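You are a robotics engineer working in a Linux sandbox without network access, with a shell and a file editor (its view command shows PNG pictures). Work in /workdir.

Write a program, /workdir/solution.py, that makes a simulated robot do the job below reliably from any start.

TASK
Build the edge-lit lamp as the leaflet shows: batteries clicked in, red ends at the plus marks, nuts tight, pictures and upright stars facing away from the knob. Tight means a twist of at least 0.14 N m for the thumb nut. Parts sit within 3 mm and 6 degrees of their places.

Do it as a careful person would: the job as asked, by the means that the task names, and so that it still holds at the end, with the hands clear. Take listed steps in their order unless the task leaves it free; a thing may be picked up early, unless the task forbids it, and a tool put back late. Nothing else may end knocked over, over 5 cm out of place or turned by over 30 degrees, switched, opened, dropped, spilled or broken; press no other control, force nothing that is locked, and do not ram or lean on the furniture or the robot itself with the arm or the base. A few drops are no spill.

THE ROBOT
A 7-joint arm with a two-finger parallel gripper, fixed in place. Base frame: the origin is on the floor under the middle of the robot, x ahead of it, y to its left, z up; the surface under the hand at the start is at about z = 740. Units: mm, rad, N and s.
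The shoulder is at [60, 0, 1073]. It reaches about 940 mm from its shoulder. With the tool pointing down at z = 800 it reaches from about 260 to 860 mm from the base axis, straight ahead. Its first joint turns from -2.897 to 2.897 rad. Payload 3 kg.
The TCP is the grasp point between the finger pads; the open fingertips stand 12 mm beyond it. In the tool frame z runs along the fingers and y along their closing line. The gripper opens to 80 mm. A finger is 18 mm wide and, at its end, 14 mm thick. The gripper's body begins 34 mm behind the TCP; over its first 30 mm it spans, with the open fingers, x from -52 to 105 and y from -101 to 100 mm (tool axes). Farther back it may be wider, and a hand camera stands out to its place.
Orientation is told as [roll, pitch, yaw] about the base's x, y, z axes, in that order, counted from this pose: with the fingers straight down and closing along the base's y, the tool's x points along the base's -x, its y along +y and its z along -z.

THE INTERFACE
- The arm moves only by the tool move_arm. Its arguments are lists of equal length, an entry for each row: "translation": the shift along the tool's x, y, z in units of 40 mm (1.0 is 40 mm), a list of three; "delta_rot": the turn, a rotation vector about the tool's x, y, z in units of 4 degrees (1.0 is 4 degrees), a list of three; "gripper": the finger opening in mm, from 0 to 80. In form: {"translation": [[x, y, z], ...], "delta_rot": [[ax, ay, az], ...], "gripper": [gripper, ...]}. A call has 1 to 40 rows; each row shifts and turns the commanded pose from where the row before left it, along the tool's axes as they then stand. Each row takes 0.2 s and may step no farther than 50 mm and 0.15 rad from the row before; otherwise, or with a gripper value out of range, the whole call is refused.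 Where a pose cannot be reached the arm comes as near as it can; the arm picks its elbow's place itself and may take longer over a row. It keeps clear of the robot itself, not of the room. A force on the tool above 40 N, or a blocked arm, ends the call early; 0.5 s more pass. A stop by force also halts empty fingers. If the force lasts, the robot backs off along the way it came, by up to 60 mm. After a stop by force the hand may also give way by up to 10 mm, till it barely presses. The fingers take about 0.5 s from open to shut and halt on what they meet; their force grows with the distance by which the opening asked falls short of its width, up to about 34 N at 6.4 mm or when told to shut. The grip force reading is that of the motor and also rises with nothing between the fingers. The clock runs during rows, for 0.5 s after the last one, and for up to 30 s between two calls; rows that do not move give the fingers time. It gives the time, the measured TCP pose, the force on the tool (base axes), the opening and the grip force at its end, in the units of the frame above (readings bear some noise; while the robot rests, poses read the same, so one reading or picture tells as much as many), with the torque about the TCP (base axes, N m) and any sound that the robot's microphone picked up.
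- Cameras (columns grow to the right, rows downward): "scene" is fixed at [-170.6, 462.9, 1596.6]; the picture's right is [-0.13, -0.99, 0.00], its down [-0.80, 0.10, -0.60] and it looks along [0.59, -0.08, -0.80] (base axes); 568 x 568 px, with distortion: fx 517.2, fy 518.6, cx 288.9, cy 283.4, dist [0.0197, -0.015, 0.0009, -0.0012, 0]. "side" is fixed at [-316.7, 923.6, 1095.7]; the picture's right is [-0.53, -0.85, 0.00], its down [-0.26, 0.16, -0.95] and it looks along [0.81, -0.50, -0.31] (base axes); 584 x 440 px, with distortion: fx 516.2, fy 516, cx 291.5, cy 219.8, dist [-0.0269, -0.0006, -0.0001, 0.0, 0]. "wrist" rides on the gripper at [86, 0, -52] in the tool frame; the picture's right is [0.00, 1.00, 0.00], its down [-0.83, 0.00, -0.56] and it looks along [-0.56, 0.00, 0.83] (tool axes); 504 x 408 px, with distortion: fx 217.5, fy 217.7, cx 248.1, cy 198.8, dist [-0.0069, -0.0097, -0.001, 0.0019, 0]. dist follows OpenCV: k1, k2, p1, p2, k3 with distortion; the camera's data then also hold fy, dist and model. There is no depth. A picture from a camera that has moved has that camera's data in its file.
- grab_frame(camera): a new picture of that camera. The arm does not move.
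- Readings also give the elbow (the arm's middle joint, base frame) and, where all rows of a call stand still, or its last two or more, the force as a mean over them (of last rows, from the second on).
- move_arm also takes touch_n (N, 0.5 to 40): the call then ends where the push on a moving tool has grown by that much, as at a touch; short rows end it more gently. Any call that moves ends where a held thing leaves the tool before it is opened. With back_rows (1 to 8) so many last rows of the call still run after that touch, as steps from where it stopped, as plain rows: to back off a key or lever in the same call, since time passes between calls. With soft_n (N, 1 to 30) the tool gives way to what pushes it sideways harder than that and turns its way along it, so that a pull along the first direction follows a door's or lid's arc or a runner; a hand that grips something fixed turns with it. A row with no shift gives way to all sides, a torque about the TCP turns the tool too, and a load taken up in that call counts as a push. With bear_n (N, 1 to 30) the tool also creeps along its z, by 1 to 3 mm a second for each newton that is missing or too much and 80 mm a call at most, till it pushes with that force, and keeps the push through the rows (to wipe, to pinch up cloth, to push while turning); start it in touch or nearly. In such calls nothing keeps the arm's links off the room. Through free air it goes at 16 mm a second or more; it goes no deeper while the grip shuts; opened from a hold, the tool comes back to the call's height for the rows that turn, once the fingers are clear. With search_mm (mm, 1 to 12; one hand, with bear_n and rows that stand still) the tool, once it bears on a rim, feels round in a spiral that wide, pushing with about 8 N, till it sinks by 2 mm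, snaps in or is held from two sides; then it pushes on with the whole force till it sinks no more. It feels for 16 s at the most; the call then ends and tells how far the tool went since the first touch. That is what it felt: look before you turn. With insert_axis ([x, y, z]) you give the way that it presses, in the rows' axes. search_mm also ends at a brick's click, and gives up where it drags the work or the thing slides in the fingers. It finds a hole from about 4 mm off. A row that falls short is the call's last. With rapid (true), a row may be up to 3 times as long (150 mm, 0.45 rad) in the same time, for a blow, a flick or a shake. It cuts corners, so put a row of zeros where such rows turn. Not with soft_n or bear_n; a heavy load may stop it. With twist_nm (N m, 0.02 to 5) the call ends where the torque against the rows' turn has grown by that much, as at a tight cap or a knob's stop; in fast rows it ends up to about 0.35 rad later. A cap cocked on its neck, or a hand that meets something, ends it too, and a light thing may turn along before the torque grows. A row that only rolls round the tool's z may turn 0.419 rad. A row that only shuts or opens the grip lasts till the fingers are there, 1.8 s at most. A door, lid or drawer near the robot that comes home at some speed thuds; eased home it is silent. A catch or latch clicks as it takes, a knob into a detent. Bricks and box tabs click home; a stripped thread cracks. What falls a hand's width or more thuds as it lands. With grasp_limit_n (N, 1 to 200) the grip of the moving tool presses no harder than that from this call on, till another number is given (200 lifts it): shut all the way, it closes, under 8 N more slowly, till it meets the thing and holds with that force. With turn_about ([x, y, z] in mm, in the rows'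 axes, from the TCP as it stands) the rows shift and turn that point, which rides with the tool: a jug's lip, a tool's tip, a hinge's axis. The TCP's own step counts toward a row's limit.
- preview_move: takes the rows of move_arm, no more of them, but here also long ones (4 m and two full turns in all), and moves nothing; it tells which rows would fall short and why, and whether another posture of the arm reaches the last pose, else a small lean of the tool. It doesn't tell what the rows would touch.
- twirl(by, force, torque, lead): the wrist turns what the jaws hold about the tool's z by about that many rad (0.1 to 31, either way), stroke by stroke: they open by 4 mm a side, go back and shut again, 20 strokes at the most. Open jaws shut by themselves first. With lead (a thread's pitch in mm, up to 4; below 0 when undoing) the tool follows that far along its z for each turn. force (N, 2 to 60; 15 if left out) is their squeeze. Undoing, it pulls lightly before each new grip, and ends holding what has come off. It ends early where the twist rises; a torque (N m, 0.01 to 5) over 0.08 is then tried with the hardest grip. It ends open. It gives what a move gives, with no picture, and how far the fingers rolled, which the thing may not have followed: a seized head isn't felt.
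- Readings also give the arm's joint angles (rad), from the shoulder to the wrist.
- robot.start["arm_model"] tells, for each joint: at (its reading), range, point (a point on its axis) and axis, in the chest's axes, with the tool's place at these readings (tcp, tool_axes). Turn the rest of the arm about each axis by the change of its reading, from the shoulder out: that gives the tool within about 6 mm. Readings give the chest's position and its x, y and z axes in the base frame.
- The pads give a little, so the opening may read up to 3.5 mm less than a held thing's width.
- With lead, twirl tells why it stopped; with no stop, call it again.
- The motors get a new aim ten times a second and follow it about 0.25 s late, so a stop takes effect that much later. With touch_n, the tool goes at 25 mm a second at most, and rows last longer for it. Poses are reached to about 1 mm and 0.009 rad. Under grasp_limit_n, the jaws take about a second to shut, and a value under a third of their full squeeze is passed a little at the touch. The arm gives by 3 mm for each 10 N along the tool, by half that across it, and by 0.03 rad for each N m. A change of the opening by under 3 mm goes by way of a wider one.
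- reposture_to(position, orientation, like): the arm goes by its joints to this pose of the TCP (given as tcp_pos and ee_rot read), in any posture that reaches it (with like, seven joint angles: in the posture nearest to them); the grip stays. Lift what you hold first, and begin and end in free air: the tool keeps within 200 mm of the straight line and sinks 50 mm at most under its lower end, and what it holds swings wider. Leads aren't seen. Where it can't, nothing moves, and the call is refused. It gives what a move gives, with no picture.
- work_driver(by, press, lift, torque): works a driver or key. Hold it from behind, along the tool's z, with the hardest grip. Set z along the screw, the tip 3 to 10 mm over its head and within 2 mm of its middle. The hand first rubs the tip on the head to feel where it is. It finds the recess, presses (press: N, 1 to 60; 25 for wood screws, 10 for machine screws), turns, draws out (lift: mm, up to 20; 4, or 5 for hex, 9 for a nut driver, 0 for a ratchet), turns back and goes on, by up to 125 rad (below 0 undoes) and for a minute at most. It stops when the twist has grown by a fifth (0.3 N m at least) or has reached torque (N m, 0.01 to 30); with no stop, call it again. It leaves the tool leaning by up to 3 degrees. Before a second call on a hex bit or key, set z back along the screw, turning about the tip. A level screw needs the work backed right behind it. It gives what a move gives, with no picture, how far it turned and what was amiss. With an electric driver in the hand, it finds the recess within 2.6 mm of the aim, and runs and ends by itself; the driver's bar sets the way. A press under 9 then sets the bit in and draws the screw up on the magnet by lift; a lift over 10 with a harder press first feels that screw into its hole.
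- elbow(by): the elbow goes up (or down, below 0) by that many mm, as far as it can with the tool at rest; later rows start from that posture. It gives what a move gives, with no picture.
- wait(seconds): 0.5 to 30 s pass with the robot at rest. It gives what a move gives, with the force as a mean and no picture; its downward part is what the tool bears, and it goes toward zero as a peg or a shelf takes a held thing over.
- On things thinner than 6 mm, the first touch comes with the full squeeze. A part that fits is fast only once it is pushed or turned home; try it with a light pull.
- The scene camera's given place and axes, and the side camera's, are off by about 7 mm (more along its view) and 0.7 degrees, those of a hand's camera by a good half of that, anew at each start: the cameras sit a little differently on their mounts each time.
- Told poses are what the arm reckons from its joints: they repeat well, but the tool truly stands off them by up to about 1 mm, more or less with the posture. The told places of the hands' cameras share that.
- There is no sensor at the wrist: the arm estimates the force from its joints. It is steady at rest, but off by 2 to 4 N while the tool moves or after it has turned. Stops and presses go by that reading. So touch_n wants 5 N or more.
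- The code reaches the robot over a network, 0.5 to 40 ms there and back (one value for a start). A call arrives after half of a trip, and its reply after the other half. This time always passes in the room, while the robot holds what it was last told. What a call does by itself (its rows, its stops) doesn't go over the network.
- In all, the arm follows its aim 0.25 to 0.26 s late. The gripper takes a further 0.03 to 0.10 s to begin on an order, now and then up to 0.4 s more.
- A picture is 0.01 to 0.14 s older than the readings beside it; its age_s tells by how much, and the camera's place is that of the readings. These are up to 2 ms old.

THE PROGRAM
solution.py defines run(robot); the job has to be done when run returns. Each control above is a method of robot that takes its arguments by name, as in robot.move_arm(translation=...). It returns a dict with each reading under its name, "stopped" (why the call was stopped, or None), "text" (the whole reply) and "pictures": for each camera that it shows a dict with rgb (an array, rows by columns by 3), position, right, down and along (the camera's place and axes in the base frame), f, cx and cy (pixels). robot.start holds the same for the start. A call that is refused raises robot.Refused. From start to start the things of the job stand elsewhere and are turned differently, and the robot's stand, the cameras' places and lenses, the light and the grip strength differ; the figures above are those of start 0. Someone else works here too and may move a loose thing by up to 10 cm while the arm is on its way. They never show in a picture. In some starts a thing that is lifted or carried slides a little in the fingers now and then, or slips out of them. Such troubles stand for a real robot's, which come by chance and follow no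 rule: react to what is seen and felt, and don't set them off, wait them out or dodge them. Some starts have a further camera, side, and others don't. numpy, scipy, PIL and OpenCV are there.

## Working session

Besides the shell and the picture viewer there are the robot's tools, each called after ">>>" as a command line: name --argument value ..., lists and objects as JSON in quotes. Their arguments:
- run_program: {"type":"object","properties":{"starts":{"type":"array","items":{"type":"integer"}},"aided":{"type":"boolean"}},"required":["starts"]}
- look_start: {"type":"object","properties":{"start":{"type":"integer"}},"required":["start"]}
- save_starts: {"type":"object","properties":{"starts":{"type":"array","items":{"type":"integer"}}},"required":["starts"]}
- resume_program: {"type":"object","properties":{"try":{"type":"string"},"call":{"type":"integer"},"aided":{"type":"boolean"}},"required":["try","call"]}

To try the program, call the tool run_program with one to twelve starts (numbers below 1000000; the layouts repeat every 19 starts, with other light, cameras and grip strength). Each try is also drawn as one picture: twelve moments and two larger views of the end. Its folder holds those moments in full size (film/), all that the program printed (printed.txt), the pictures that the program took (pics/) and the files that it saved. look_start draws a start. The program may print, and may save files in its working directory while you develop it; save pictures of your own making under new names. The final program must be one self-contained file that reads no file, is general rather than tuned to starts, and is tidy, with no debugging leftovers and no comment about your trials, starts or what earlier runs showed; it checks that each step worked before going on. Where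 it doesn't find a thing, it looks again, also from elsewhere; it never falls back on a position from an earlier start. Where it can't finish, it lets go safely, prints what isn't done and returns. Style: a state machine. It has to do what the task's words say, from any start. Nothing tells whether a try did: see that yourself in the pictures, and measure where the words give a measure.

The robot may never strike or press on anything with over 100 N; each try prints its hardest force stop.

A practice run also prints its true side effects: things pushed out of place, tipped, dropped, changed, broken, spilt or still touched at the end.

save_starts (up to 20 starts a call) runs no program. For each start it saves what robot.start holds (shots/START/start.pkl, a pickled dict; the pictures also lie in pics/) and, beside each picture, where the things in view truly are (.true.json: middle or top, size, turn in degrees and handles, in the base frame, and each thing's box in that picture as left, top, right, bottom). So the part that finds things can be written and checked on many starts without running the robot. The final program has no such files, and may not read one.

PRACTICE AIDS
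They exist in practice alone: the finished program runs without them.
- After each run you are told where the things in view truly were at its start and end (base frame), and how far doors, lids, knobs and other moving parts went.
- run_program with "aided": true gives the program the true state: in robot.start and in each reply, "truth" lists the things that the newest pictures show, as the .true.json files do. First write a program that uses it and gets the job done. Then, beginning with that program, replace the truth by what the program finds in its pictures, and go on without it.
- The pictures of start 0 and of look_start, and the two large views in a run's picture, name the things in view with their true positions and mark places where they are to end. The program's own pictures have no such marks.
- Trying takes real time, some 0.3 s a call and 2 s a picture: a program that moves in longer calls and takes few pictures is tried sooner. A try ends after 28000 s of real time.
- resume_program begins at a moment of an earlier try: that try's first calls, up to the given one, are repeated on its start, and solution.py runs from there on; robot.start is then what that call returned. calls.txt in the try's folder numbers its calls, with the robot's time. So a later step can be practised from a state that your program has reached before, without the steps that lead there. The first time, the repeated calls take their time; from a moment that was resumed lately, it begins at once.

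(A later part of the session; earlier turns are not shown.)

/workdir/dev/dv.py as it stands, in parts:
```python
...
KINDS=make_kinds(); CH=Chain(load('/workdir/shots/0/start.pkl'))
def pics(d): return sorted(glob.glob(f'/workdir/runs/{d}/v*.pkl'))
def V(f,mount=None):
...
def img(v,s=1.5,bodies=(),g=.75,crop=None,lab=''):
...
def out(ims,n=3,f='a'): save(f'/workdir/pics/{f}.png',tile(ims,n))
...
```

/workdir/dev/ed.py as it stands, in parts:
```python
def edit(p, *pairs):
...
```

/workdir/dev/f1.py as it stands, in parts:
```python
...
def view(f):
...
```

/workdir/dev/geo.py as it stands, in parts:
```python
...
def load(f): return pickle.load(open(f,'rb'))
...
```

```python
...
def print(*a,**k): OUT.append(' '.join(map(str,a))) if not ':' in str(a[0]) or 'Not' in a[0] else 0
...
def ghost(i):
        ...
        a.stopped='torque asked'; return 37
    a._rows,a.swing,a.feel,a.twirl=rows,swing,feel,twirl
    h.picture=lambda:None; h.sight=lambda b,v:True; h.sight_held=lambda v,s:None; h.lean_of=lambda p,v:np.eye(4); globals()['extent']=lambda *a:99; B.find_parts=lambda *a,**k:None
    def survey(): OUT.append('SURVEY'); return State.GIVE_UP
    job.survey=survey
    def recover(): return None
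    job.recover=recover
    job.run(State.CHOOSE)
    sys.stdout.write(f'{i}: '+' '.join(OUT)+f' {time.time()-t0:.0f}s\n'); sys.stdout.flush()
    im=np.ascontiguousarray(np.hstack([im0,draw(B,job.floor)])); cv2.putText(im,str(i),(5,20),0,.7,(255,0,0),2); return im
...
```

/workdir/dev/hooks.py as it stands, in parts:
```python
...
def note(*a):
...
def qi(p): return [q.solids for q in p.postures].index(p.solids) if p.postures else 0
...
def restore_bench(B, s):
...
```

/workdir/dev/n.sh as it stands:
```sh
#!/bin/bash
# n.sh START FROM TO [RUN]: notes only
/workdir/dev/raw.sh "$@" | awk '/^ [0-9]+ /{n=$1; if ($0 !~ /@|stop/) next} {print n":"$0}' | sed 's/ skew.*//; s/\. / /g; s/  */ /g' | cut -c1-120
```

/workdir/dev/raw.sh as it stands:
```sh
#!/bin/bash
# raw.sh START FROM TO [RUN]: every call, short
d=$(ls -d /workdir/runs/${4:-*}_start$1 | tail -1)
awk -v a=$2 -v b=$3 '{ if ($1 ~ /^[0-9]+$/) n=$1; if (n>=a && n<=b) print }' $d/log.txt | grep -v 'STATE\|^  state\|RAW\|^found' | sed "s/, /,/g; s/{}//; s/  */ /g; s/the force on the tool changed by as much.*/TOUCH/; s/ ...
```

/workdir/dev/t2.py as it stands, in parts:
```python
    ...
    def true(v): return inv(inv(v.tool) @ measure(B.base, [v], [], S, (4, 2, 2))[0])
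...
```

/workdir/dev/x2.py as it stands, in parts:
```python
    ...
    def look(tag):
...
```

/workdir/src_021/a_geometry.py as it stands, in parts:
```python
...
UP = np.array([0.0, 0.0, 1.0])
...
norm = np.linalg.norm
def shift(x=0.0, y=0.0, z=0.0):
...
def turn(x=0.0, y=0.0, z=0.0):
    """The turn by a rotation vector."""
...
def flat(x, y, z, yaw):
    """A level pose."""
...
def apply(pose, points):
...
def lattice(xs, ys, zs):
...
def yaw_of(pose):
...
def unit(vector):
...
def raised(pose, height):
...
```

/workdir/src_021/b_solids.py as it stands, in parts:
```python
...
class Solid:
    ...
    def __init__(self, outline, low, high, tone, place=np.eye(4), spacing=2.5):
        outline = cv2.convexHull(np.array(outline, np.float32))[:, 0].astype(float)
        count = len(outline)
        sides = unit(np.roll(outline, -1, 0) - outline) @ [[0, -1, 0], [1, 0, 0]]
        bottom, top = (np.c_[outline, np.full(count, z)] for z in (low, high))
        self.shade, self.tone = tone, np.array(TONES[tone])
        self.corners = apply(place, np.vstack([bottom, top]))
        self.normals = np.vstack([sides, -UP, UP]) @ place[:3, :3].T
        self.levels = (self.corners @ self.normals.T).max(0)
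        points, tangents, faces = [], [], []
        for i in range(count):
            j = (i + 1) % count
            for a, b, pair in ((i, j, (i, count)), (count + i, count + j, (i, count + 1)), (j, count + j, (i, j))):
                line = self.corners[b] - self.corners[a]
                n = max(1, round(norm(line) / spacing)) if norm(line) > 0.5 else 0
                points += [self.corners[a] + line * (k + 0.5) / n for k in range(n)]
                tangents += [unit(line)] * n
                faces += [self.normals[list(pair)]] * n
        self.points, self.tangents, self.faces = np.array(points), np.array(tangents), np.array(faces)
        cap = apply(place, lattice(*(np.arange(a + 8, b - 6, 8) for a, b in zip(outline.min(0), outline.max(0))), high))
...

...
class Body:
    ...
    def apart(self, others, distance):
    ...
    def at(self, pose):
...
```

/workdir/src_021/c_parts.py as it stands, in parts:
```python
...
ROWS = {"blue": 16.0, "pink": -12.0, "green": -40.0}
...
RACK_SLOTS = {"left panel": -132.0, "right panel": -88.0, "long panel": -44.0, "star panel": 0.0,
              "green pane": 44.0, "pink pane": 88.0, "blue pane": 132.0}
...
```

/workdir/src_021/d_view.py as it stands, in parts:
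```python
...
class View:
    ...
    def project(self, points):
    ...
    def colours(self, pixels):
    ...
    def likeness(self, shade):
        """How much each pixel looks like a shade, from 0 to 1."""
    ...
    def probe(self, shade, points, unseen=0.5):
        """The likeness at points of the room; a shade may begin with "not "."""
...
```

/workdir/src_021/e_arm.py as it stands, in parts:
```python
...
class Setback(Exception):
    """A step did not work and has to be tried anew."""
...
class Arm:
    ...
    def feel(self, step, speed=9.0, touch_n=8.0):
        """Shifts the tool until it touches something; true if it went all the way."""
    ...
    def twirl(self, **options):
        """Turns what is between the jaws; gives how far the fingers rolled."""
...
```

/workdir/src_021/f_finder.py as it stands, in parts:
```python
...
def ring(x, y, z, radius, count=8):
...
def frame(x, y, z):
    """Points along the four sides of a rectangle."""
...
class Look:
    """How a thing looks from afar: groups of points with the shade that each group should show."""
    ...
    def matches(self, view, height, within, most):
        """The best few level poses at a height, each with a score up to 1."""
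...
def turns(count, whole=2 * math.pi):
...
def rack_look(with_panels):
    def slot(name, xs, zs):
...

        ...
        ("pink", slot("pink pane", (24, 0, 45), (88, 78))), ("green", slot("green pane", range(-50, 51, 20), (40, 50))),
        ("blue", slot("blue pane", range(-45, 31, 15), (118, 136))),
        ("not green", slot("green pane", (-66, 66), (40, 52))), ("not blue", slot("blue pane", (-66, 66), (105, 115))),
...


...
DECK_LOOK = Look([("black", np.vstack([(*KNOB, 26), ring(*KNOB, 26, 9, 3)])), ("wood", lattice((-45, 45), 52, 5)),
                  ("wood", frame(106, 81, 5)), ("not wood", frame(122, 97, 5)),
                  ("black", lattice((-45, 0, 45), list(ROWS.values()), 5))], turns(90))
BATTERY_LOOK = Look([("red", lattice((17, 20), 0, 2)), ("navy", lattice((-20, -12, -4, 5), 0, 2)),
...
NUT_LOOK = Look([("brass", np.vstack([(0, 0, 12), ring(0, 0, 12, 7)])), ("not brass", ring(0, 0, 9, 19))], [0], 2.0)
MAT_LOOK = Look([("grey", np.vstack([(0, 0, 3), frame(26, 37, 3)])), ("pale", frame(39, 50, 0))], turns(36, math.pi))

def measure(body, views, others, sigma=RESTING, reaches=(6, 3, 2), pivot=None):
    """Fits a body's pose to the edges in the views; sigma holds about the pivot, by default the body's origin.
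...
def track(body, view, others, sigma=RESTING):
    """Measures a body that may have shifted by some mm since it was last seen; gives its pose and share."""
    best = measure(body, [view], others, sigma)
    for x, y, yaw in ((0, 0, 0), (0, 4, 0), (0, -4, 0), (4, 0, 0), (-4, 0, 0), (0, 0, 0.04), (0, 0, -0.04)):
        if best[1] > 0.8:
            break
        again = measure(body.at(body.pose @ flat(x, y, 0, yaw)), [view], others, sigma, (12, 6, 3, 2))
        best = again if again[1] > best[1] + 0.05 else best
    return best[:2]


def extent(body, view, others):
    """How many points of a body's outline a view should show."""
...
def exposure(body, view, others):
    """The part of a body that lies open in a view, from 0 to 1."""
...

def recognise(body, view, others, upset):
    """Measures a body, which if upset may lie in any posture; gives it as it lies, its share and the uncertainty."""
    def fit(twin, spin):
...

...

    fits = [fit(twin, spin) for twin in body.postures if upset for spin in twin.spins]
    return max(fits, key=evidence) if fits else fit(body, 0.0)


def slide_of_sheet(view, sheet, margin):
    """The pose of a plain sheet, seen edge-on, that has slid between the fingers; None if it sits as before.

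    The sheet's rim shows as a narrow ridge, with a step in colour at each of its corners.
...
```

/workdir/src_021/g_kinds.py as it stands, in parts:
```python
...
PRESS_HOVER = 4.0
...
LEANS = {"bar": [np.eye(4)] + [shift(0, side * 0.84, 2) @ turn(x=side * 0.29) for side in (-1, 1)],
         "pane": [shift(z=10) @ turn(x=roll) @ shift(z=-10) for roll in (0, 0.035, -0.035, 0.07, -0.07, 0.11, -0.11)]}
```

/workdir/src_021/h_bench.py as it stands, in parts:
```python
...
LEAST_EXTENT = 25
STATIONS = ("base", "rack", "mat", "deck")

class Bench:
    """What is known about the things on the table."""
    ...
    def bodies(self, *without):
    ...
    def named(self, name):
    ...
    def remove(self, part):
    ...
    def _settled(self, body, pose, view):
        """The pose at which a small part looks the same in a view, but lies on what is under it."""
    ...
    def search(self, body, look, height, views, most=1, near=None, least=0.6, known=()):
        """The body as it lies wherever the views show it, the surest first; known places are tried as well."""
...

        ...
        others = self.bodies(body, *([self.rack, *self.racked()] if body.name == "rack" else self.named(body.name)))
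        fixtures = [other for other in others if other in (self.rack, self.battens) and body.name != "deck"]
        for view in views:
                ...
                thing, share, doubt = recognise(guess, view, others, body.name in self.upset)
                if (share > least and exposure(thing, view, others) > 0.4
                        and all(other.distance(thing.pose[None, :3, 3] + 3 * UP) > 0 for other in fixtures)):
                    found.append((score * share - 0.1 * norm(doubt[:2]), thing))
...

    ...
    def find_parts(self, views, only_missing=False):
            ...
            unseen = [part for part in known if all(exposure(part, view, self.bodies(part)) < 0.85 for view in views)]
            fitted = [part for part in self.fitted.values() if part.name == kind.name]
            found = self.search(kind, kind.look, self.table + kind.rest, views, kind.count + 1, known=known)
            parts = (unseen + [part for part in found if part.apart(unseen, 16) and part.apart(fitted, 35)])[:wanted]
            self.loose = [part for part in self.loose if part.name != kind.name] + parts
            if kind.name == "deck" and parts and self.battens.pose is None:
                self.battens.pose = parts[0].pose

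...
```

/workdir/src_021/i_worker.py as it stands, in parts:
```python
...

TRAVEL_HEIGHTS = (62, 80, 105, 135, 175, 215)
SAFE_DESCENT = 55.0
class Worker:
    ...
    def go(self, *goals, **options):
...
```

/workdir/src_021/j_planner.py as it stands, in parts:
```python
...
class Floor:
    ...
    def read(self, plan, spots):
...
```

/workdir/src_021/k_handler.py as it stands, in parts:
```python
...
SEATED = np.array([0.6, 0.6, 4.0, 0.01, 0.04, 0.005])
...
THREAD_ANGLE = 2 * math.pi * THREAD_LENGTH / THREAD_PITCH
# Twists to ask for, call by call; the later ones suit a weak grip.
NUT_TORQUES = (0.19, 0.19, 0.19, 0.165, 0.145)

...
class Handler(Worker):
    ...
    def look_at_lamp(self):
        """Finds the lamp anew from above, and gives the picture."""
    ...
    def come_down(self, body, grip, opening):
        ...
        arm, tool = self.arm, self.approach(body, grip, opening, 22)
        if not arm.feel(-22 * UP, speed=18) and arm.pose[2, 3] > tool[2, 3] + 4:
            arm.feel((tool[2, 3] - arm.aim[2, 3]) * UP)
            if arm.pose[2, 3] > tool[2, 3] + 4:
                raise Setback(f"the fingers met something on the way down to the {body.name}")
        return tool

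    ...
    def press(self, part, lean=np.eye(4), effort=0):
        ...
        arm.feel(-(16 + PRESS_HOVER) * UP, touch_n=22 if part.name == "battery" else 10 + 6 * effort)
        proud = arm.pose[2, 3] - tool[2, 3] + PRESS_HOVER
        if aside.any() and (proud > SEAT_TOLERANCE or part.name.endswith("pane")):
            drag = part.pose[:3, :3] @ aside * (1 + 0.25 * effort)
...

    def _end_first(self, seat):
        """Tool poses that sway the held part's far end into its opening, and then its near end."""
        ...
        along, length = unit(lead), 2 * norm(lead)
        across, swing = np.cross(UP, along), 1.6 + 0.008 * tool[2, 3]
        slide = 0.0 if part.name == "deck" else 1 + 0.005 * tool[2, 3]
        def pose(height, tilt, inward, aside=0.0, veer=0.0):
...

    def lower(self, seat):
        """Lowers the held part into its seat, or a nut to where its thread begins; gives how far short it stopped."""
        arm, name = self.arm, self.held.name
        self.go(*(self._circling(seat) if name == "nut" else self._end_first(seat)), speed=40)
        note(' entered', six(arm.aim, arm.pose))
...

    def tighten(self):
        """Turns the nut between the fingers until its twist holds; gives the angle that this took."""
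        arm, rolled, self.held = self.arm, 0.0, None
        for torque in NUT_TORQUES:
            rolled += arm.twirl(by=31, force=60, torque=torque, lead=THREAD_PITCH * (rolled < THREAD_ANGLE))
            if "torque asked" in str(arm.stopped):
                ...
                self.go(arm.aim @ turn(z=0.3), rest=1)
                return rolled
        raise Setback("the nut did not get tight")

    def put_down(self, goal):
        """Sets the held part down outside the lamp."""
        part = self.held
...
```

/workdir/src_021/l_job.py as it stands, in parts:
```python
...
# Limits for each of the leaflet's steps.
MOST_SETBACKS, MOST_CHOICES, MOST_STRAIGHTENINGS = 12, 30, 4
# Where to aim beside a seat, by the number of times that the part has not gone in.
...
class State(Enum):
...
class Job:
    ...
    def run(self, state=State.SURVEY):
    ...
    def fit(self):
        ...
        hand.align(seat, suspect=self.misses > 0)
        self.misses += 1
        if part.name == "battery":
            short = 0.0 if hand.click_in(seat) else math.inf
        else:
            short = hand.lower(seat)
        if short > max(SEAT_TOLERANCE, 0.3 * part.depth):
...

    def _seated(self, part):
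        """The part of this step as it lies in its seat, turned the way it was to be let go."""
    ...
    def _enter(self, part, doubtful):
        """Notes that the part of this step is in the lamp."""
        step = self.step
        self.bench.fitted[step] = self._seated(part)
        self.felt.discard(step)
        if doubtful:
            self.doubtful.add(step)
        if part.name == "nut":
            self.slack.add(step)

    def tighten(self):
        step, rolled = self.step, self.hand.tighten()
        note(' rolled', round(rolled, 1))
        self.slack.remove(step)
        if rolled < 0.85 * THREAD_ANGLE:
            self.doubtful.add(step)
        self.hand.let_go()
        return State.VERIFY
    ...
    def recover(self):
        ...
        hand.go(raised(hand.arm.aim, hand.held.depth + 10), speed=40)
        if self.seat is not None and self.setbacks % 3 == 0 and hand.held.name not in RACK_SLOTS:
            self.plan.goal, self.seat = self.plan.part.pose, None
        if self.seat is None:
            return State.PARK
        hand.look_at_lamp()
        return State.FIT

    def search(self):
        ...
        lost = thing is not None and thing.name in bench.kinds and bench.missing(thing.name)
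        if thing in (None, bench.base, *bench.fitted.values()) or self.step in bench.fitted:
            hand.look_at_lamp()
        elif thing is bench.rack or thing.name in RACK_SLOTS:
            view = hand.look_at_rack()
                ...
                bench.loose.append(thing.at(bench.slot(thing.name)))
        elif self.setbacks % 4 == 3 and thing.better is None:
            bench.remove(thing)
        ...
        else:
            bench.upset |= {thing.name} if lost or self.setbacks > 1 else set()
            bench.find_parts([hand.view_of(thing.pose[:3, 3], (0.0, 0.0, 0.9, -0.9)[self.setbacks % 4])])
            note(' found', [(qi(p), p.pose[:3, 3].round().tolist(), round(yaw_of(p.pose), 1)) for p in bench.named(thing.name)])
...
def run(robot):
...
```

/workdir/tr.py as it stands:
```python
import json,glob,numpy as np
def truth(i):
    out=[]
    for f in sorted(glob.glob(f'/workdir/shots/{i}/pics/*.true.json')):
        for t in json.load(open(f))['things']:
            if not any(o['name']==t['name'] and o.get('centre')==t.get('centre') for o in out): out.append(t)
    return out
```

View /workdir/pics/a.png

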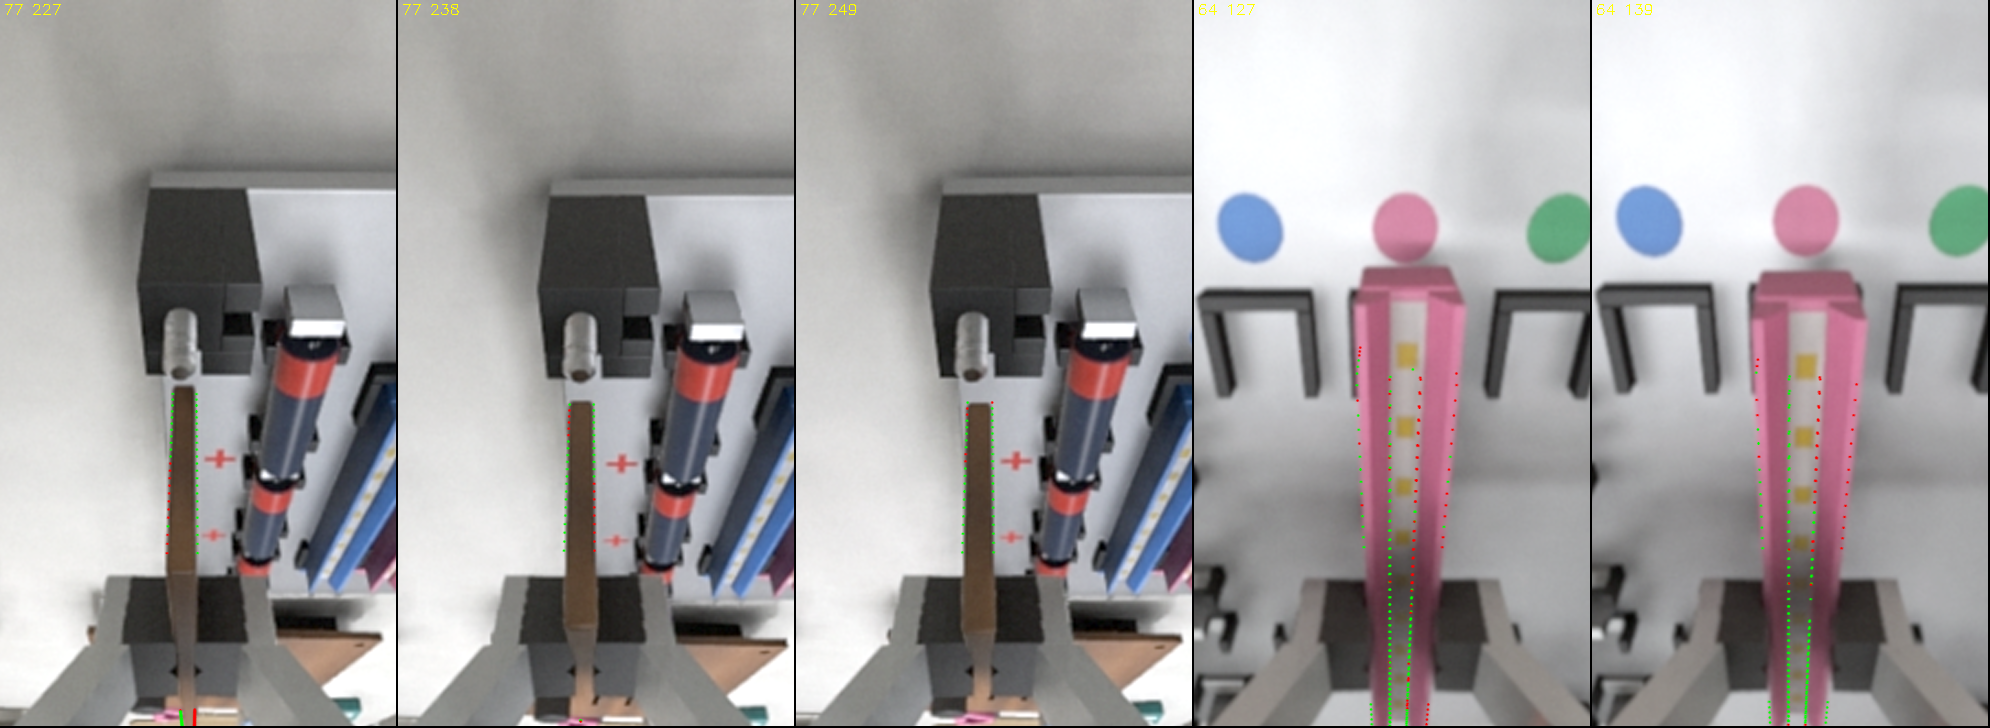

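```bash
cd /workdir && cat > dev/t.py <<'E'
exec(open('/workdir/dev/dv.py').read())
ims=[]; B=Bench(CH); F=restore_bench(B,load('/workdir/runs/021_start65/s0312.pkl')); k=B.kinds['deck']
mount=V(('021_start65',312)).c['mount']
for f in pics('021_start65'):
    n=int(f[-8:-4])
    if n<12 or 28<n<45 or 312<n<350:
        v=V(f,mount); r=[]
        for sc,p in k.look.matches(v,B.table+20,lambda p:np.ones(len(p),bool),2):
            t,sh,d=recognise(k.at(p),v,B.bodies(),False); r.append((round(sc,2),p[:2,3].round().tolist(),round(sh,2),round(exposure(t,v,B.bodies()),2)))
        tp=flat(324,782,760,np.radians(-53)); 
        print(n,r,[round(float(v.probe(s,apply(tp,q)).mean()),2) for s,q in k.look.marks])
        if n in(7,10,319,331): ims.append(img(v,1,lab=str(n)))
out(ims,4)
E
python dev/t.py
```

```text
4 [(np.float64(0.74), [461.0, 88.0], np.float64(0.13), np.float64(0.63)), (np.float64(0.73), [489.0, 32.0], np.float64(0.18), np.float64(0.6))] [0.5, 0.5, 0.5, 0.5, 0.5]
7 [(np.float64(0.89), [325.0, 781.0], np.float64(0.93), np.float64(1.0)), (np.float64(0.7), [74.0, 470.0], np.float64(0.28), np.float64(0.39))] [1.0, 1.0, 1.0, 1.0, 0.46]
10 [(np.float64(0.85), [-46.0, 553.0], np.float64(0.15), np.float64(1.0)), (np.float64(0.84), [-60.0, 594.0], 0.0, np.float64(1.0))] [0.5, 0.5, 0.83, 0.88, 0.49]
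29 [(np.float64(0.82), [444.0, -22.0], np.float64(0.01), np.float64(1.0)), (np.float64(0.82), [406.0, -72.0], np.float64(0.01), np.float64(0.79))] [0.5, 0.5, 0.5, 0.5, 0.5]
32 [(np.float64(0.78), [128.0, 402.0], np.float64(0.01), np.float64(0.88)), (np.float64(0.77), [166.0, 379.0], np.float64(0.02), np.float64(0.93))] [0.93, 1.0, 1.0, 1.0, 0.24]
35 [(np.float64(0.83), [-8.0, 464.0], 0.0, np.float64(0.99)), (np.float64(0.83), [55.0, 422.0], np.float64(0.01), np.float64(1.0))] [0.5, 0.75, 0.75, 0.75, 0.26]
38 [(np.float64(0.84), [-62.0, 558.0], np.float64(0.14), np.float64(1.0)), (np.float64(0.83), [-135.0, 624.0], np.float64(0.14), np.float64(1.0))] [0.62, 0.75, 0.67, 0.75, 0.38]
41 [(np.float64(0.84), [327.0, 779.0], np.float64(0.79), np.float64(0.68)), (np.float64(0.72), [299.0, 774.0], np.float64(0.06), np.float64(0.55))] [0.72, 1.0, 0.79, 0.71, 0.78]
316 [(np.float64(0.84), [-50.0, 557.0], np.float64(0.15), np.float64(1.0)), (np.float64(0.83), [-29.0, 540.0], np.float64(0.15), np.float64(0.97))] [0.5, 0.5, 0.83, 0.88, 0.49]
319 [(np.float64(0.69), [71.0, 470.0], 0.0, np.float64(0.35)), (np.float64(0.69), [59.0, 488.0], np.float64(0.03), np.float64(0.33))] [1.0, 1.0, 1.0, 1.0, 0.45]
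322 [(np.float64(0.74), [467.0, 1.0], np.float64(0.02), np.float64(0.5)), (np.float64(0.73), [523.0, -102.0], 0.0, np.float64(0.5))] [0.5, 0.5, 0.5, 0.5, 0.5]
325 [(np.float64(0.83), [462.0, 6.0], np.float64(0.01), np.float64(1.0)), (np.float64(0.83), [447.0, -29.0], np.float64(0.01), np.float64(1.0))] [0.5, 0.5, 0.5, 0.5, 0.5]
328 [(np.float64(0.79), [169.0, 371.0], np.float64(0.02), np.float64(0.9)), (np.float64(0.77), [145.0, 393.0], 0.0, np.float64(0.89))] [1.0, 1.0, 1.0, 1.0, 0.32]
331 [(np.float64(0.82), [1.0, 465.0], 0.0, np.float64(1.0)), (np.float64(0.82), [-4.0, 377.0], 0.0, np.float64(0.8))] [0.5, 0.5, 0.75, 0.75, 0.3]
334 [(np.float64(0.83), [-81.0, 390.0], np.float64(0.01), np.float64(0.99)), (np.float64(0.82), [-105.0, 603.0], np.float64(0.14), np.float64(1.0))] [0.5, 0.75, 0.67, 0.75, 0.39]
339 [(np.float64(0.97), [328.0, 778.0], np.float64(0.9), np.float64(0.92)), (np.float64(0.72), [733.0, 659.0], np.float64(0.19), np.float64(0.52))] [1.0, 1.0, 0.92, 0.88, 1.0]
343 [(np.float64(0.84), [-35.0, 544.0], np.float64(0.15), np.float64(0.99)), (np.float64(0.84), [-51.0, 557.0], np.float64(0.15), np.float64(0.99))] [0.5, 0.5, 0.83, 0.88, 0.48]
346 [(np.float64(0.88), [325.0, 781.0], np.float64(0.96), np.float64(1.0)), (np.float64(0.7), [66.0, 483.0], 0.0, np.float64(0.37))] [1.0, 1.0, 1.0, 1.0, 0.47]
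349 [(np.float64(0.73), [451.0, 86.0], np.float64(0.02), np.float64(0.56)), (np.float64(0.73), [462.0, 4.0], np.float64(0.01), np.float64(0.47))] [0.5, 0.5, 0.5, 0.5, 0.5]
```

```bash
cd /workdir && cat > dev/t.py <<'E'
exec(open('/workdir/dev/dv.py').read())
k=KINDS['deck']; L2=Look(DECK_LOOK.marks[:-1],turns(90))
def one(run):
    s=load(sorted(glob.glob(f'/workdir/runs/{run}/s0*.pkl'))[0]); B=Bench(CH); restore_bench(B,s); B.loose=[p for p in B.loose if p.name!='deck']; B.battens.pose=None
    vs=[V(f,s['mount']) for f in pics(run) if int(f[-8:-4])<12]; r=''
    for look in (DECK_LOOK,L2):
        t0=time.time(); r+=' | '+' '.join(str([t.pose[:2,3].round().tolist()+[round(np.degrees(yaw_of(t.pose)))] for t in B.search(k,look,B.table+20,[v],2)]) for v in vs)+f' {time.time()-t0:.0f}s'
    return run[-2:]+r.replace('.0','')
from multiprocessing import Pool
for r in Pool(2).map(one,[os.path.basename(d) for d in sorted(glob.glob('/workdir/runs/02[01]_start*'))]): print(r)
E
python dev/t.py
```

```text
multiprocessing.pool.RemoteTraceback: 
"""
Traceback (most recent call last):
  File "/workdir/dev/t.py", line 4, in one
    s=load(sorted(glob.glob(f'/workdir/runs/{run}/s0*.pkl'))[0]); B=Bench(CH); restore_bench(B,s); B.loose=[p for p in B.loose if p.name!='deck']; B.battens.pose=None
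           ~~~~~~~~~~~~~~~~~~~~~~~~~~~~~~~~~~~~~~~~~~~~~~~~~^^^
IndexError: list index out of range
"""

The above exception was the direct cause of the following exception:

Traceback (most recent call last):
  File "/workdir/dev/t.py", line 10, in <module>
    for r in Pool(2).map(one,[os.path.basename(d) for d in sorted(glob.glob('/workdir/runs/02[01]_start*'))]): print(r)
             ~~~~~~~~~~~^^^^^^^^^^^^^^^^^^^^^^^^^^^^^^^^^^^^^^^^^^^^^^^^^^^^^^^^^^^^^^^^^^^^^^^^^^^^^^^^^^^^^
IndexError: list index out of range
```

```bash
cd /workdir && cat > dev/t.py <<'E'
exec(open('/workdir/dev/dv.py').read())
k=KINDS['nut']
FACE=np.vstack([(0,0,14),ring(0,0,14,2.2),ring(0,0,14,4.5)])
def one(f):
    v=V(f); r=[]
    if v.held: return r
    for b in v.bodies:
        if b.name=='nut' and b.pose[2,3]<750 and exposure(b,v,[o for o in v.bodies if o is not b])>.95:
            t,sh,_=recognise(k.at(b.pose),v,[o for o in v.bodies if o is not b],False)
            d=norm(v.pose[:3,3]-b.pose[:3,3])
            if sh>.4 and d<420:
                l=v.colours(v.project(apply(t.pose,FACE))).sum(-1); r.append((f[14:25],int(f[-8:-4]),round(d),round(sh,2),round(np.ptp(l)/l.mean(),2),t.pose[:2,3].round().tolist()))
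    return r
from multiprocessing import Pool
fs=[f for d in sorted(glob.glob('/workdir/runs/02[01]_start*')) for f in sorted(glob.glob(d+'/v0*.pkl')) if int(f[-8:-4])>30]
R=[x for r in Pool(2).map(one,fs) for x in r]
A=np.array([r[2:5] for r in R])
for lo,hi in ((0,160),(160,260),(260,420)):
    m=(A[:,0]>=lo)&(A[:,0]<hi); print(lo,hi,m.sum(),np.percentile(A[m,2],[50,90,95,99,100]),'share',np.percentile(A[m,1],[1,5,20]))
for r in R:
    if r[4]>.22 and (r[2]<200 or r[4]>.3): print(str(r).replace('np.float64','').replace('np.float32',''))
E
time python dev/t.py 2>&1 | head -70
```

```text
0 160 189 [0.14 0.3  0.46 1.46 2.25] share [0.73 0.82 0.97]
160 260 143 [0.08 0.15 0.18 0.24 0.25] share [0.97 1.   1.  ]
260 420 490 [0.07 0.13 0.21 2.79 2.99] share [0.47 0.59 0.85]
('020_start52', 120, 148, (1.0), (0.32), [129.0, 722.0])
('020_start52', 141, 129, (0.97), (0.27), [269.0, 587.0])
('020_start52', 215, 127, (1.0), (0.27), [362.0, 638.0])
('020_start52', 215, 139, (1.0), (0.24), [269.0, 587.0])
('020_start52', 378, 142, (1.0), (0.28), [655.0, 192.0])
('020_start52', 401, 142, (0.94), (0.23), [130.0, 721.0])
('020_start53', 44, 113, (0.82), (0.61), [292.0, 499.0])
('020_start54', 370, 134, (1.0), (0.41), [375.0, 467.0])
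('020_start55', 361, 114, (0.79), (0.23), [453.0, 295.0])
('020_start56', 232, 172, (0.78), (0.23), [366.0, 430.0])
('020_start56', 372, 126, (1.0), (0.38), [746.0, 92.0])
('020_start57', 223, 144, (0.97), (0.39), [275.0, 501.0])
('020_start58', 41, 135, (1.0), (0.29), [418.0, 410.0])
('020_start58', 41, 141, (1.0), (2.25), [444.0, 461.0])
('020_start58', 56, 138, (1.0), (0.49), [418.0, 410.0])
('020_start58', 96, 340, (0.94), (2.68), [675.0, 351.0])
('020_start58', 109, 339, (0.94), (2.41), [675.0, 351.0])
('020_start58', 122, 346, (0.94), (2.79), [675.0, 351.0])
('020_start58', 142, 341, (0.97), (2.76), [675.0, 351.0])
('020_start58', 163, 341, (0.97), (2.81), [675.0, 351.0])
('020_start58', 184, 340, (0.97), (2.95), [675.0, 351.0])
('020_start58', 196, 339, (0.97), (2.82), [675.0, 351.0])
('020_start58', 208, 339, (0.97), (2.62), [675.0, 351.0])
('020_start58', 220, 340, (1.0), (2.68), [675.0, 351.0])
('020_start58', 232, 339, (0.94), (2.65), [675.0, 351.0])
('020_start58', 244, 340, (0.97), (2.72), [675.0, 351.0])
('020_start58', 256, 340, (0.97), (2.8), [675.0, 351.0])
('020_start58', 268, 340, (0.97), (2.99), [675.0, 351.0])
('020_start58', 280, 339, (0.97), (2.59), [675.0, 351.0])
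('020_start58', 292, 340, (0.97), (2.66), [675.0, 351.0])
('020_start58', 304, 339, (0.97), (2.56), [675.0, 351.0])
('020_start58', 316, 339, (0.97), (2.67), [675.0, 351.0])
('020_start58', 328, 340, (0.97), (2.74), [675.0, 351.0])
('020_start60', 245, 121, (0.74), (0.6), [250.0, 634.0])
('020_start70', 72, 128, (1.0), (0.4), [279.0, 563.0])
('020_start70', 114, 109, (0.82), (0.35), [335.0, 424.0])
('020_start70', 350, 260, (1.0), (0.38), [336.0, 423.0])
('021_start59', 132, 143, (1.0), (0.23), [449.0, 374.0])
('021_start59', 411, 140, (1.0), (0.26), [403.0, 380.0])
('021_start61', 342, 137, (1.0), (0.25), [259.0, 380.0])
('021_start63', 280, 120, (0.79), (0.27), [156.0, 415.0])
('021_start63', 303, 139, (1.0), (0.29), [156.0, 414.0])
('021_start63', 341, 146, (1.0), (0.28), [253.0, 496.0])
('021_start64', 210, 131, (0.74), (0.5), [226.0, 557.0])
('021_start64', 446, 123, (0.91), (0.23), [91.0, 697.0])
('021_start65', 405, 389, (1.0), (2.07), [217.0, 637.0])
('021_start65', 428, 389, (1.0), (2.08), [217.0, 637.0])
('021_start65', 431, 140, (1.0), (1.49), [219.0, 636.0])
('021_start65', 476, 140, (1.0), (1.45), [218.0, 636.0])
('021_start65', 522, 140, (1.0), (1.46), [216.0, 636.0])
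('021_start65', 567, 140, (1.0), (1.44), [214.0, 637.0])
('021_start65', 614, 140, (0.97), (1.33), [213.0, 637.0])
('021_start66', 123, 115, (0.82), (0.24), [424.0, 370.0])
('021_start66', 142, 116, (0.74), (0.32), [424.0, 370.0])
('021_start66', 142, 117, (0.59), (0.23), [466.0, 394.0])
('021_start66', 330, 162, (0.97), (0.25), [466.0, 394.0])
('021_start68', 42, 125, (0.91), (0.24), [311.0, 524.0])
('021_start76', 70, 147, (1.0), (0.33), [275.0, 502.0])
('021_start77', 445, 143, (1.0), (0.34), [458.0, 383.0])
('021_start89', 329, 136, (1.0), (0.23), [589.0, 219.0])
real	6m22.570s
user	12m31.634s
sys	0m4.321s
```

```bash
cd /workdir && cat > dev/t.py <<'E'
exec(open('/workdir/dev/dv.py').read())
ims=[]
def zoom(run,n,p,r=26):
    v=V((run,n)); c=v.project(np.array([*p,747.])).astype(int); c=np.clip(c,r,480)
    return cv2.resize(img(v,6,lab=f'{run} {n}',crop=(c[0]-r,c[1]-r,c[0]+r,c[1]+r)),(250,250))
ims=[zoom('020_start58',7,(444,461),12),zoom('020_start58',41,(444,461)),zoom('020_start58',96,(675,351),12),zoom('020_start53',44,(292,499)),zoom('020_start60',245,(250,634)),zoom('020_start58',56,(418,410))]
out(ims,6)
E
python dev/t.py; dev/n.sh 58 30 100 020 | grep "STEP\|SETB\|found"; ls shots | tr '\n' ' '; python - <<'E'
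import json,glob
f=sorted(glob.glob('/workdir/shots/1/pics/*scene*.true.json'))[0]; d=json.load(open(f)); print([t for t in (d if isinstance(d,list) else d.get('things',d)) if 'nut' in str(t)][:2])
E
```

```text
33:SETBACK the nut slipped out of the fingers
38: found [(0,[459.0,383.0,740.0],-0.0),(0,[418.0,410.0,740.0],-0.0),(0,[344.0,456.0,740.0],-0.0),(0,[445.0,460.0,740.0]
38:STEP 0 nut PARK cost 0.4 grip [ 0 0 15.] [ 0 0 -1.] -1.0
52:STEP 0 battery PARK cost 0.0 grip [0 0 5.] [ 0 0 -1.] -1.0
67:STEP 0 battery PARK cost 1.8 grip [0 0 6.] [-0.2 0 -0.98] -1.0
0 1 10 11 12 13 14 15 16 17 18 2 3 4 5 6 7 8 9 [{'name': 'thumb nut', 'centre': [395.0, 498.0, 747.0], 'size': [21.0, 21.0, 14.0], 'yaw': -98.0, 'tilt': 0, 'foot_top_z': [740.0, 754.0], 'box': [237, 350, 249, 364]}]
```

```bash
cd /workdir && cat > dev/e.py <<'E'
exec(open('dev/ed.py').read())
edit('src/f_finder.py',
('''                  ("wood", frame(106, 81, 5)), ("not wood", frame(122, 97, 5)),
                  ("black", lattice((-45, 0, 45), list(ROWS.values()), 5))], turns(90))''',
'''                  ("wood", frame(106, 81, 5)), ("not wood", frame(122, 97, 5))], turns(90))'''),
('''MAT_LOOK =''','''NUT_FACE = np.vstack([(0, 0, 14), ring(0, 0, 14, 2.2), ring(0, 0, 14, 4.5)])
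MAT_LOOK ='''),
('''    best = measure(body, [view], others, sigma)
    for x, y, yaw in ((0, 0, 0), (0, 4, 0), (0, -4, 0), (4, 0, 0), (-4, 0, 0), (0, 0, 0.04), (0, 0, -0.04)):
        if best[1] > 0.8:
            break
        again = measure(body.at(body.pose @ flat(x, y, 0, yaw)), [view], others, sigma, (12, 6, 3, 2))
        best = again if again[1] > best[1] + 0.05 else best
    return best[:2]
''','''    best = measure(body, [view], others, sigma)
    for x, y, yaw in ((0, 0, 0), (0, 4, 0), (0, -4, 0), (4, 0, 0), (-4, 0, 0), (0, 0, 0.04), (0, 0, -0.04)):
        if best[1] > (0.95 if body.name.endswith("bar") else 0.8):
            break
        again = measure(body.at(body.pose @ flat(x, y, 0, yaw)), [view], others, sigma, (12, 6, 3, 2))
        best = again if again[1] > best[1] + 0.05 else best
    return best[:2]
'''),
('''def recognise(''','''def upside_down(nut, view, presumed):
    """Whether a standing nut has its bore on top, which shows as a play of light on an otherwise plain face."""
    light = view.colours(view.project(apply(nut.pose, NUT_FACE))).sum(-1)
    return np.ptp(light) > (0.3 if presumed else 0.8) * light.mean()


def recognise('''),
('''    fits = [fit(twin, spin) for twin in body.postures if upset for spin in twin.spins]
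    return max(fits, key=evidence) if fits else fit(body, 0.0)
''','''    fits = [fit(twin, spin) for twin in body.postures if upset for spin in twin.spins]
    best = max([fit(body, 0.0)] + [found for found in fits if found[1] > 0.65], key=evidence)
    if upset and body.name == "nut" and len(best[0].spins) == 1:
        upright, _, inverted = body.postures
        return (inverted if upside_down(best[0], view, body.solids is inverted.solids) else upright).at(best[0].pose), *best[1:]
    return best
'''))
edit('src/g_kinds.py',
('''for roll in (0, 0.035, -0.035, 0.07, -0.07, 0.11, -0.11)]}''','''for roll in sorted(0.037 * np.arange(-5, 6), key=abs)]}'''))
edit('src/h_bench.py',
('''        fixtures = [other for''','''        kin = [part for part in self.fitted.values() if part.name == body.name and part is not body]
        fixtures = [other for'''),
('''                if (share > least and exposure(thing, view, others) > 0.4
''','''                if (share > least and exposure(thing, view, others) > 0.4 and not in_line(view, thing, kin)
'''),
('''            fitted = [part for part in self.fitted.values() if part.name == kind.name]
            found = self.search(kind, kind.look, self.table + kind.rest, views, kind.count + 1, known=known)
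            parts = (unseen + [part for part in found if part.apart(unseen, 16) and part.apart(fitted, 35)])[:wanted]
''','''            found = self.search(kind, kind.look, self.table + kind.rest, views, kind.count + 1,
                                least=LEAST_SHARES.get(kind.name, 0.6), known=known)
            parts = (unseen + [part for part in found if part.apart(unseen, 16)])[:wanted]
'''),
('''STATIONS =''','''# A nut's knurl mirrors the table, and a battery may lie aslant, so less of their outline is found.
LEAST_SHARES = {"nut": 0.4, "battery": 0.5}
STATIONS ='''))
edit('src/f_finder.py',
('''def upside_down(''','''def in_line(view, body, others):
    """Whether the line of sight to a body passes through the middle of one of the others."""
    def way_to(thing):
        return apply(thing.pose, thing.corners.mean(0)) - view.pose[:3, 3]

    return any(norm(np.cross(unit(way_to(body)), way_to(other))) < 16 for other in others)


def upside_down('''))
edit('src/i_worker.py',('(62, 80, 105, 135, 175, 215)','(62, 80, 105, 135, 175, 215, 260, 310)'))
edit('src/k_handler.py',
('''NUT_TORQUES = (0.19, 0.19, 0.19, 0.165, 0.145)''','''NUT_TORQUES = (0.19,) * 6 + (0.165, 0.145)
TWIRL_ANGLE = 10.4
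NUT_GRIP_HEIGHT = 15.0'''),
('''        if not arm.feel(-22 * UP, speed=18) and arm.pose[2, 3] > tool[2, 3] + 4:
            arm.feel((tool[2, 3] - arm.aim[2, 3]) * UP)
            if arm.pose[2, 3] > tool[2, 3] + 4:
                raise Setback(f"the fingers met something on the way down to the {body.name}")
''','''        arm.feel(-19 * UP, speed=18)
        arm.feel((tool[2, 3] - arm.aim[2, 3]) * UP, speed=6)
        if arm.pose[2, 3] > tool[2, 3] + 4:
            raise Setback(f"the fingers met something on the way down to the {body.name}")
'''),
('''        proud = arm.pose[2, 3] - tool[2, 3] + PRESS_HOVER
''','''        if arm.pose[2, 3] < tool[2, 3] - PRESS_HOVER - 1.2:
            arm.feel(-3 * UP)
        proud = arm.pose[2, 3] - tool[2, 3] + PRESS_HOVER
'''),
('''    def _end_first(self, seat):''','''    def off_centre(self):
        """Whether the held nut has slid so far that the wrist would not turn it about its own axis."""
        bottom, top = apply(self.held.pose, lattice(0, 0, (0, 14)))
        note(' centre', bottom, top)
        return max(norm(bottom[:2]), norm(top[:2])) > 1.8 or bottom[2] > NUT_GRIP_HEIGHT + 2.5

    def _end_first(self, seat, wider):'''),
('''np.cross(UP, along), 1.6 + 0.008 * tool[2, 3]''','''np.cross(UP, along), 1.6 + 0.008 * tool[2, 3] + wider'''),
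('''    def lower(self, seat):''','''    def lower(self, seat, wider):'''),
('''self._end_first(seat)), speed=40)''','''self._end_first(seat, wider)), speed=40)'''),
('''    def tighten(self):
        """Turns the nut between the fingers until its twist holds; gives the angle that this took."""''',
'''    def tighten(self, nut):
        """Turns the nut between the fingers until its twist holds; gives the angle that this took.

        The tool can creep up or down as it twirls, so it is set back to the nut's height now and then.
        """'''),
('''arm.twirl(by=31, force''','''arm.twirl(by=TWIRL_ANGLE, force'''),
('''                return rolled
''','''                return rolled
            if arm.gap < 15:
                break
            self.go(raised(arm.aim, nut.pose[2, 3] + NUT_GRIP_HEIGHT + 1.5 - arm.aim[2, 3]), speed=20)
'''))
edit('src/l_job.py',
('''        self.misses += 1
        if part.name == "battery":''','''        if part.name == "nut" and self.choices < MOST_REGRIPS and hand.off_centre():
            return self._put_back()
        self.misses += 1
        if part.name == "battery":'''),
('''            short = hand.lower(seat)''','''            short = hand.lower(seat, wider=0.8 * min(self.misses - 1, 2))'''),
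('''    def _seated(self, part):''','''    def _put_back(self):
        """Turns the plan into one of setting the held part down where it lay, to be looked at and taken anew."""
        self.plan.goal, self.seat = self.plan.part.pose, None
        self.bench.upset.add(self.plan.part.name)
        return State.PARK

    def _seated(self, part):'''),
('''MOST_SETBACKS, MOST_CHOICES, MOST_STRAIGHTENINGS = 12, 30, 4''','''MOST_SETBACKS, MOST_CHOICES, MOST_STRAIGHTENINGS, MOST_REGRIPS = 12, 30, 4, 10'''),
('''        step, rolled = self.step, self.hand.tighten()
        note(' rolled', round(rolled, 1))
        self.slack.remove(step)
        if rolled < 0.85 * THREAD_ANGLE:
            self.doubtful.add(step)
''','''        step = self.step
        self.doubtful.add(step)
        rolled = self.hand.tighten(self.bench.fitted[step])
        note(' rolled', round(rolled, 1))
        self.slack.remove(step)
        if rolled > 0.85 * THREAD_ANGLE:
            self.doubtful.remove(step)
'''),
('''        if self.seat is not None and self.setbacks % 3 == 0 and hand.held.name not in RACK_SLOTS:
            self.plan.goal, self.seat = self.plan.part.pose, None
        if self.seat is None:
            return State.PARK
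''','''        if self.seat is None:
            return State.PARK
        if self.setbacks % 3 == 0 and hand.held.name not in RACK_SLOTS:
            return self._put_back()
'''),
('''        if thing in (None, bench.base, *bench.fitted.values()) or self.step in bench.fitted:
            hand.look_at_lamp()
''','''        if lost:
            bench.upset.add(thing.name)
        if thing in (None, bench.base, *bench.fitted.values()) or self.step in bench.fitted:
            hand.look_at_lamp()
'''),
('''        elif self.setbacks % 4 == 3 and thing.better is None:''','''        elif not lost and thing not in bench.loose:
            return State.CHOOSE
        elif self.setbacks % 4 == 3 and thing.better is None:'''),
('''            bench.upset |= {thing.name} if lost or self.setbacks > 1 else set()
''','''            bench.upset |= {thing.name} if self.setbacks > 1 else set()
'''))
E
python dev/e.py && ./build.sh src/[a-z]_*.py dev/hooks.py && cat > dev/t.py <<'E'
exec(open('/workdir/dev/dv.py').read())
k=KINDS['deck']
def one(run):
    fs=sorted(glob.glob(f'/workdir/runs/{run}/s0*.pkl'))
    if not fs: return ''
    s=load(fs[0]); B=Bench(CH); restore_bench(B,s); B.loose=[p for p in B.loose if p.name!='deck']; B.battens.pose=None
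    vs=[V(f,s['mount']) for f in pics(run) if int(f[-8:-4])<12]; t0=time.time()
    r=' '.join(str([t.pose[:2,3].round().tolist()+[round(np.degrees(yaw_of(t.pose)))] for t in B.search(k,DECK_LOOK,B.table+20,[v],2)]) for v in vs)+f' {time.time()-t0:.0f}s'
    return run[-2:]+r.replace('.0','')
from multiprocessing import Pool
print(' ; '.join(Pool(2).map(one,[os.path.basename(d) for d in sorted(glob.glob('/workdir/runs/02[01]_start*'))])))
v=V(('021_start61',462))
for b in v.bodies:
    if b.name=='blue pane': print([(round(r,2),round(float(measure(b.at(b.pose@shift(z=10)@turn(x=r)@shift(z=-10)),[v],[o for o in v.bodies if o is not b],SEATED,(4,2))[1]),2)) for r in (-.1,-.05,0,.05,.1,.15,.2,.25)],extent(b,v,[]))
for s,n,p in ((65,382,(218,636)),(67,388,(404,442)),(67,414,(404,442)),(63,396,(18,615)),(63,399,(18,615)),(63,312,(252,495)),(59,378,(333,495))):
    v=V((f'021_start{s}',n)); fs=sorted(f for f in glob.glob(f'/workdir/runs/021_start{s}/s0*.pkl') if int(f[-8:-4])<=n); B=Bench(CH); restore_bench(B,load(fs[-1])); B.upset={'nut'}; B.loose=[q for q in B.loose if q.name!='nut']
    r=B.search(B.kinds['nut'],NUT_LOOK,B.table,[v],5,least=.4)
    print(s,n,[(qi(t),t.pose[:3,3].round().tolist(),(lambda l:round(float(np.ptp(l)/l.mean()),2))(v.colours(v.project(apply(t.pose,NUT_FACE))).sum(-1))) for t in r])
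E
python dev/t.py
```

```text
2367 solution.py
45[[348, 704, -53]] [] [[349, 706, -53]] 2s ; 49[] [[308, 715, -42]] [[308, 714, -42]] 2s ; 52[] [[371, 795, -45]] [[371, 795, -45]] 3s ; 53[] [[302, 831, -57]] [] 2s ; 54[] [[312, 821, -38]] [[313, 823, -38]] 2s ; 55[[388, 687, -41]] [[388, 688, -41]] [] 2s ; 56[] [[342, 801, -45]] [] 2s ; 57[[352, 713, -34]] [[352, 713, -35]] [] 2s ; 58[[384, 705, -45]] [[385, 706, -45]] [] 2s ; 60[[295, 829, -49]] [] [[296, 829, -49], [310, 813, -49]] 3s ;  ; 70[] [[352, 760, -47]] [] 2s ; 59[] [[343, 719, -56]] [[342, 718, -56]] 2s ; 61[[232, 751, -34]] [[233, 752, -34]] [] 2s ; 62[[421, 730, -62], [430, 714, -61]] [[421, 730, -62]] [[420, 729, -62]] 2s ; 63[] [[-77, 722, 0]] [] 2s ; 64[[351, 706, -53]] [[350, 705, -53]] [[350, 705, -53]] 2s ; 65[] [[325, 781, -53]] [] 2s ; 66[] [[351, 722, -55]] [[351, 723, -55]] 2s ; 67[] [[352, 755, -53]] [[353, 755, -53]] 2s ; 68[] [[306, 714, -42]] [[306, 715, -42]] 2s ; 76[] [[348, 714, -34]] [[349, 715, -34]] 2s ; 77[[381, 707, -45]] [[381, 706, -45]] [] 2s ; 89[[351, 757, -47]] [[352, 758, -47]] [[353, 760, -47]] 2s
[(-0.1, 0.0), (-0.05, 0.0), (0, 0.0), (0.05, 0.0), (0.1, 0.0), (0.15, 0.0), (0.2, 0.0), (0.25, 0.0)] 0
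65 382 [(2, [218.0, 636.0, 740.0], 0.96)]
67 388 [(0, [405.0, 442.0, 739.0], 0.13)]
67 414 [(0, [404.0, 442.0, 739.0], 0.24)]
63 396 [(1, [19.0, 616.0, 740.0], 0.54)]
63 399 [(1, [18.0, 616.0, 741.0], 0.77)]
63 312 [(0, [254.0, 496.0, 740.0], 0.03), (0, [111.0, 501.0, 740.0], 0.47), (0, [156.0, 415.0, 740.0], 0.05)]
59 378 []
```

```bash
cd /workdir && cat > dev/t.py <<'E'
exec(open('/workdir/dev/dv.py').read())
v=V(('021_start59',378)); B=Bench(CH); restore_bench(B,load('/workdir/runs/021_start59/s0370.pkl')); k=B.kinds['nut']; others=B.bodies(*B.named('nut'))
for sc,p in k.look.matches(v,B.table,lambda p:np.ones(len(p),bool),6):
    g=k.at(B._settled(k,p,v)); t,sh,d=recognise(g,v,others,False); print('  ',round(sc,2),p[:3,3].round(),g.pose[:3,3].round(),round(sh,2),round(exposure(t,v,others),2),extent(t,v,others))
c=v.project(np.array([333,495,754.])).astype(int); print(v.rgb[c[1],c[0]-9:c[0]+10:2].T, v.likeness('brass')[c[1],c[0]-9:c[0]+10:2])
E
python dev/t.py; time python dev/ghost.py 4 13 5 6 2>&1 | tail; 
```

```text
   1.0 [332. 493. 740.] [332. 493. 740.] 0.15 1.0 34
   1.0 [485. 686. 740.] [485. 686. 740.] 0.0 1.0 0
   1.0 [570. 375. 740.] [570. 375. 740.] 0.0 1.0 0
   0.94 [690. 526. 740.] [690. 526. 740.] 0.92 1.0 14
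   0.65 [554. 366. 740.] [554. 366. 740.] 0.0 0.77 17
[[0.45 0.75 1.36 1.35 1.36 1.39 1.41 1.41 1.37 0.95]
 [0.36 0.56 1.12 1.08 1.09 1.12 1.15 1.16 1.13 0.84]
 [0.15 0.06 0.43 0.36 0.37 0.39 0.39 0.4  0.48 0.55]] [1.   1.   1.   1.   1.   1.   1.   1.   1.   0.03]
Traceback (most recent call last):
  File "/workdir/dev/ghost.py", line 65, in <module>
    out(Pool(2).map(ghost,L,1)[:6],2)
        ~~~~~~~~~~~^^^^^^^^^^^
AttributeError: 'Body' object has no attribute 'lies_like'
real	0m26.695s
user	0m43.106s
sys	0m0.765s
```

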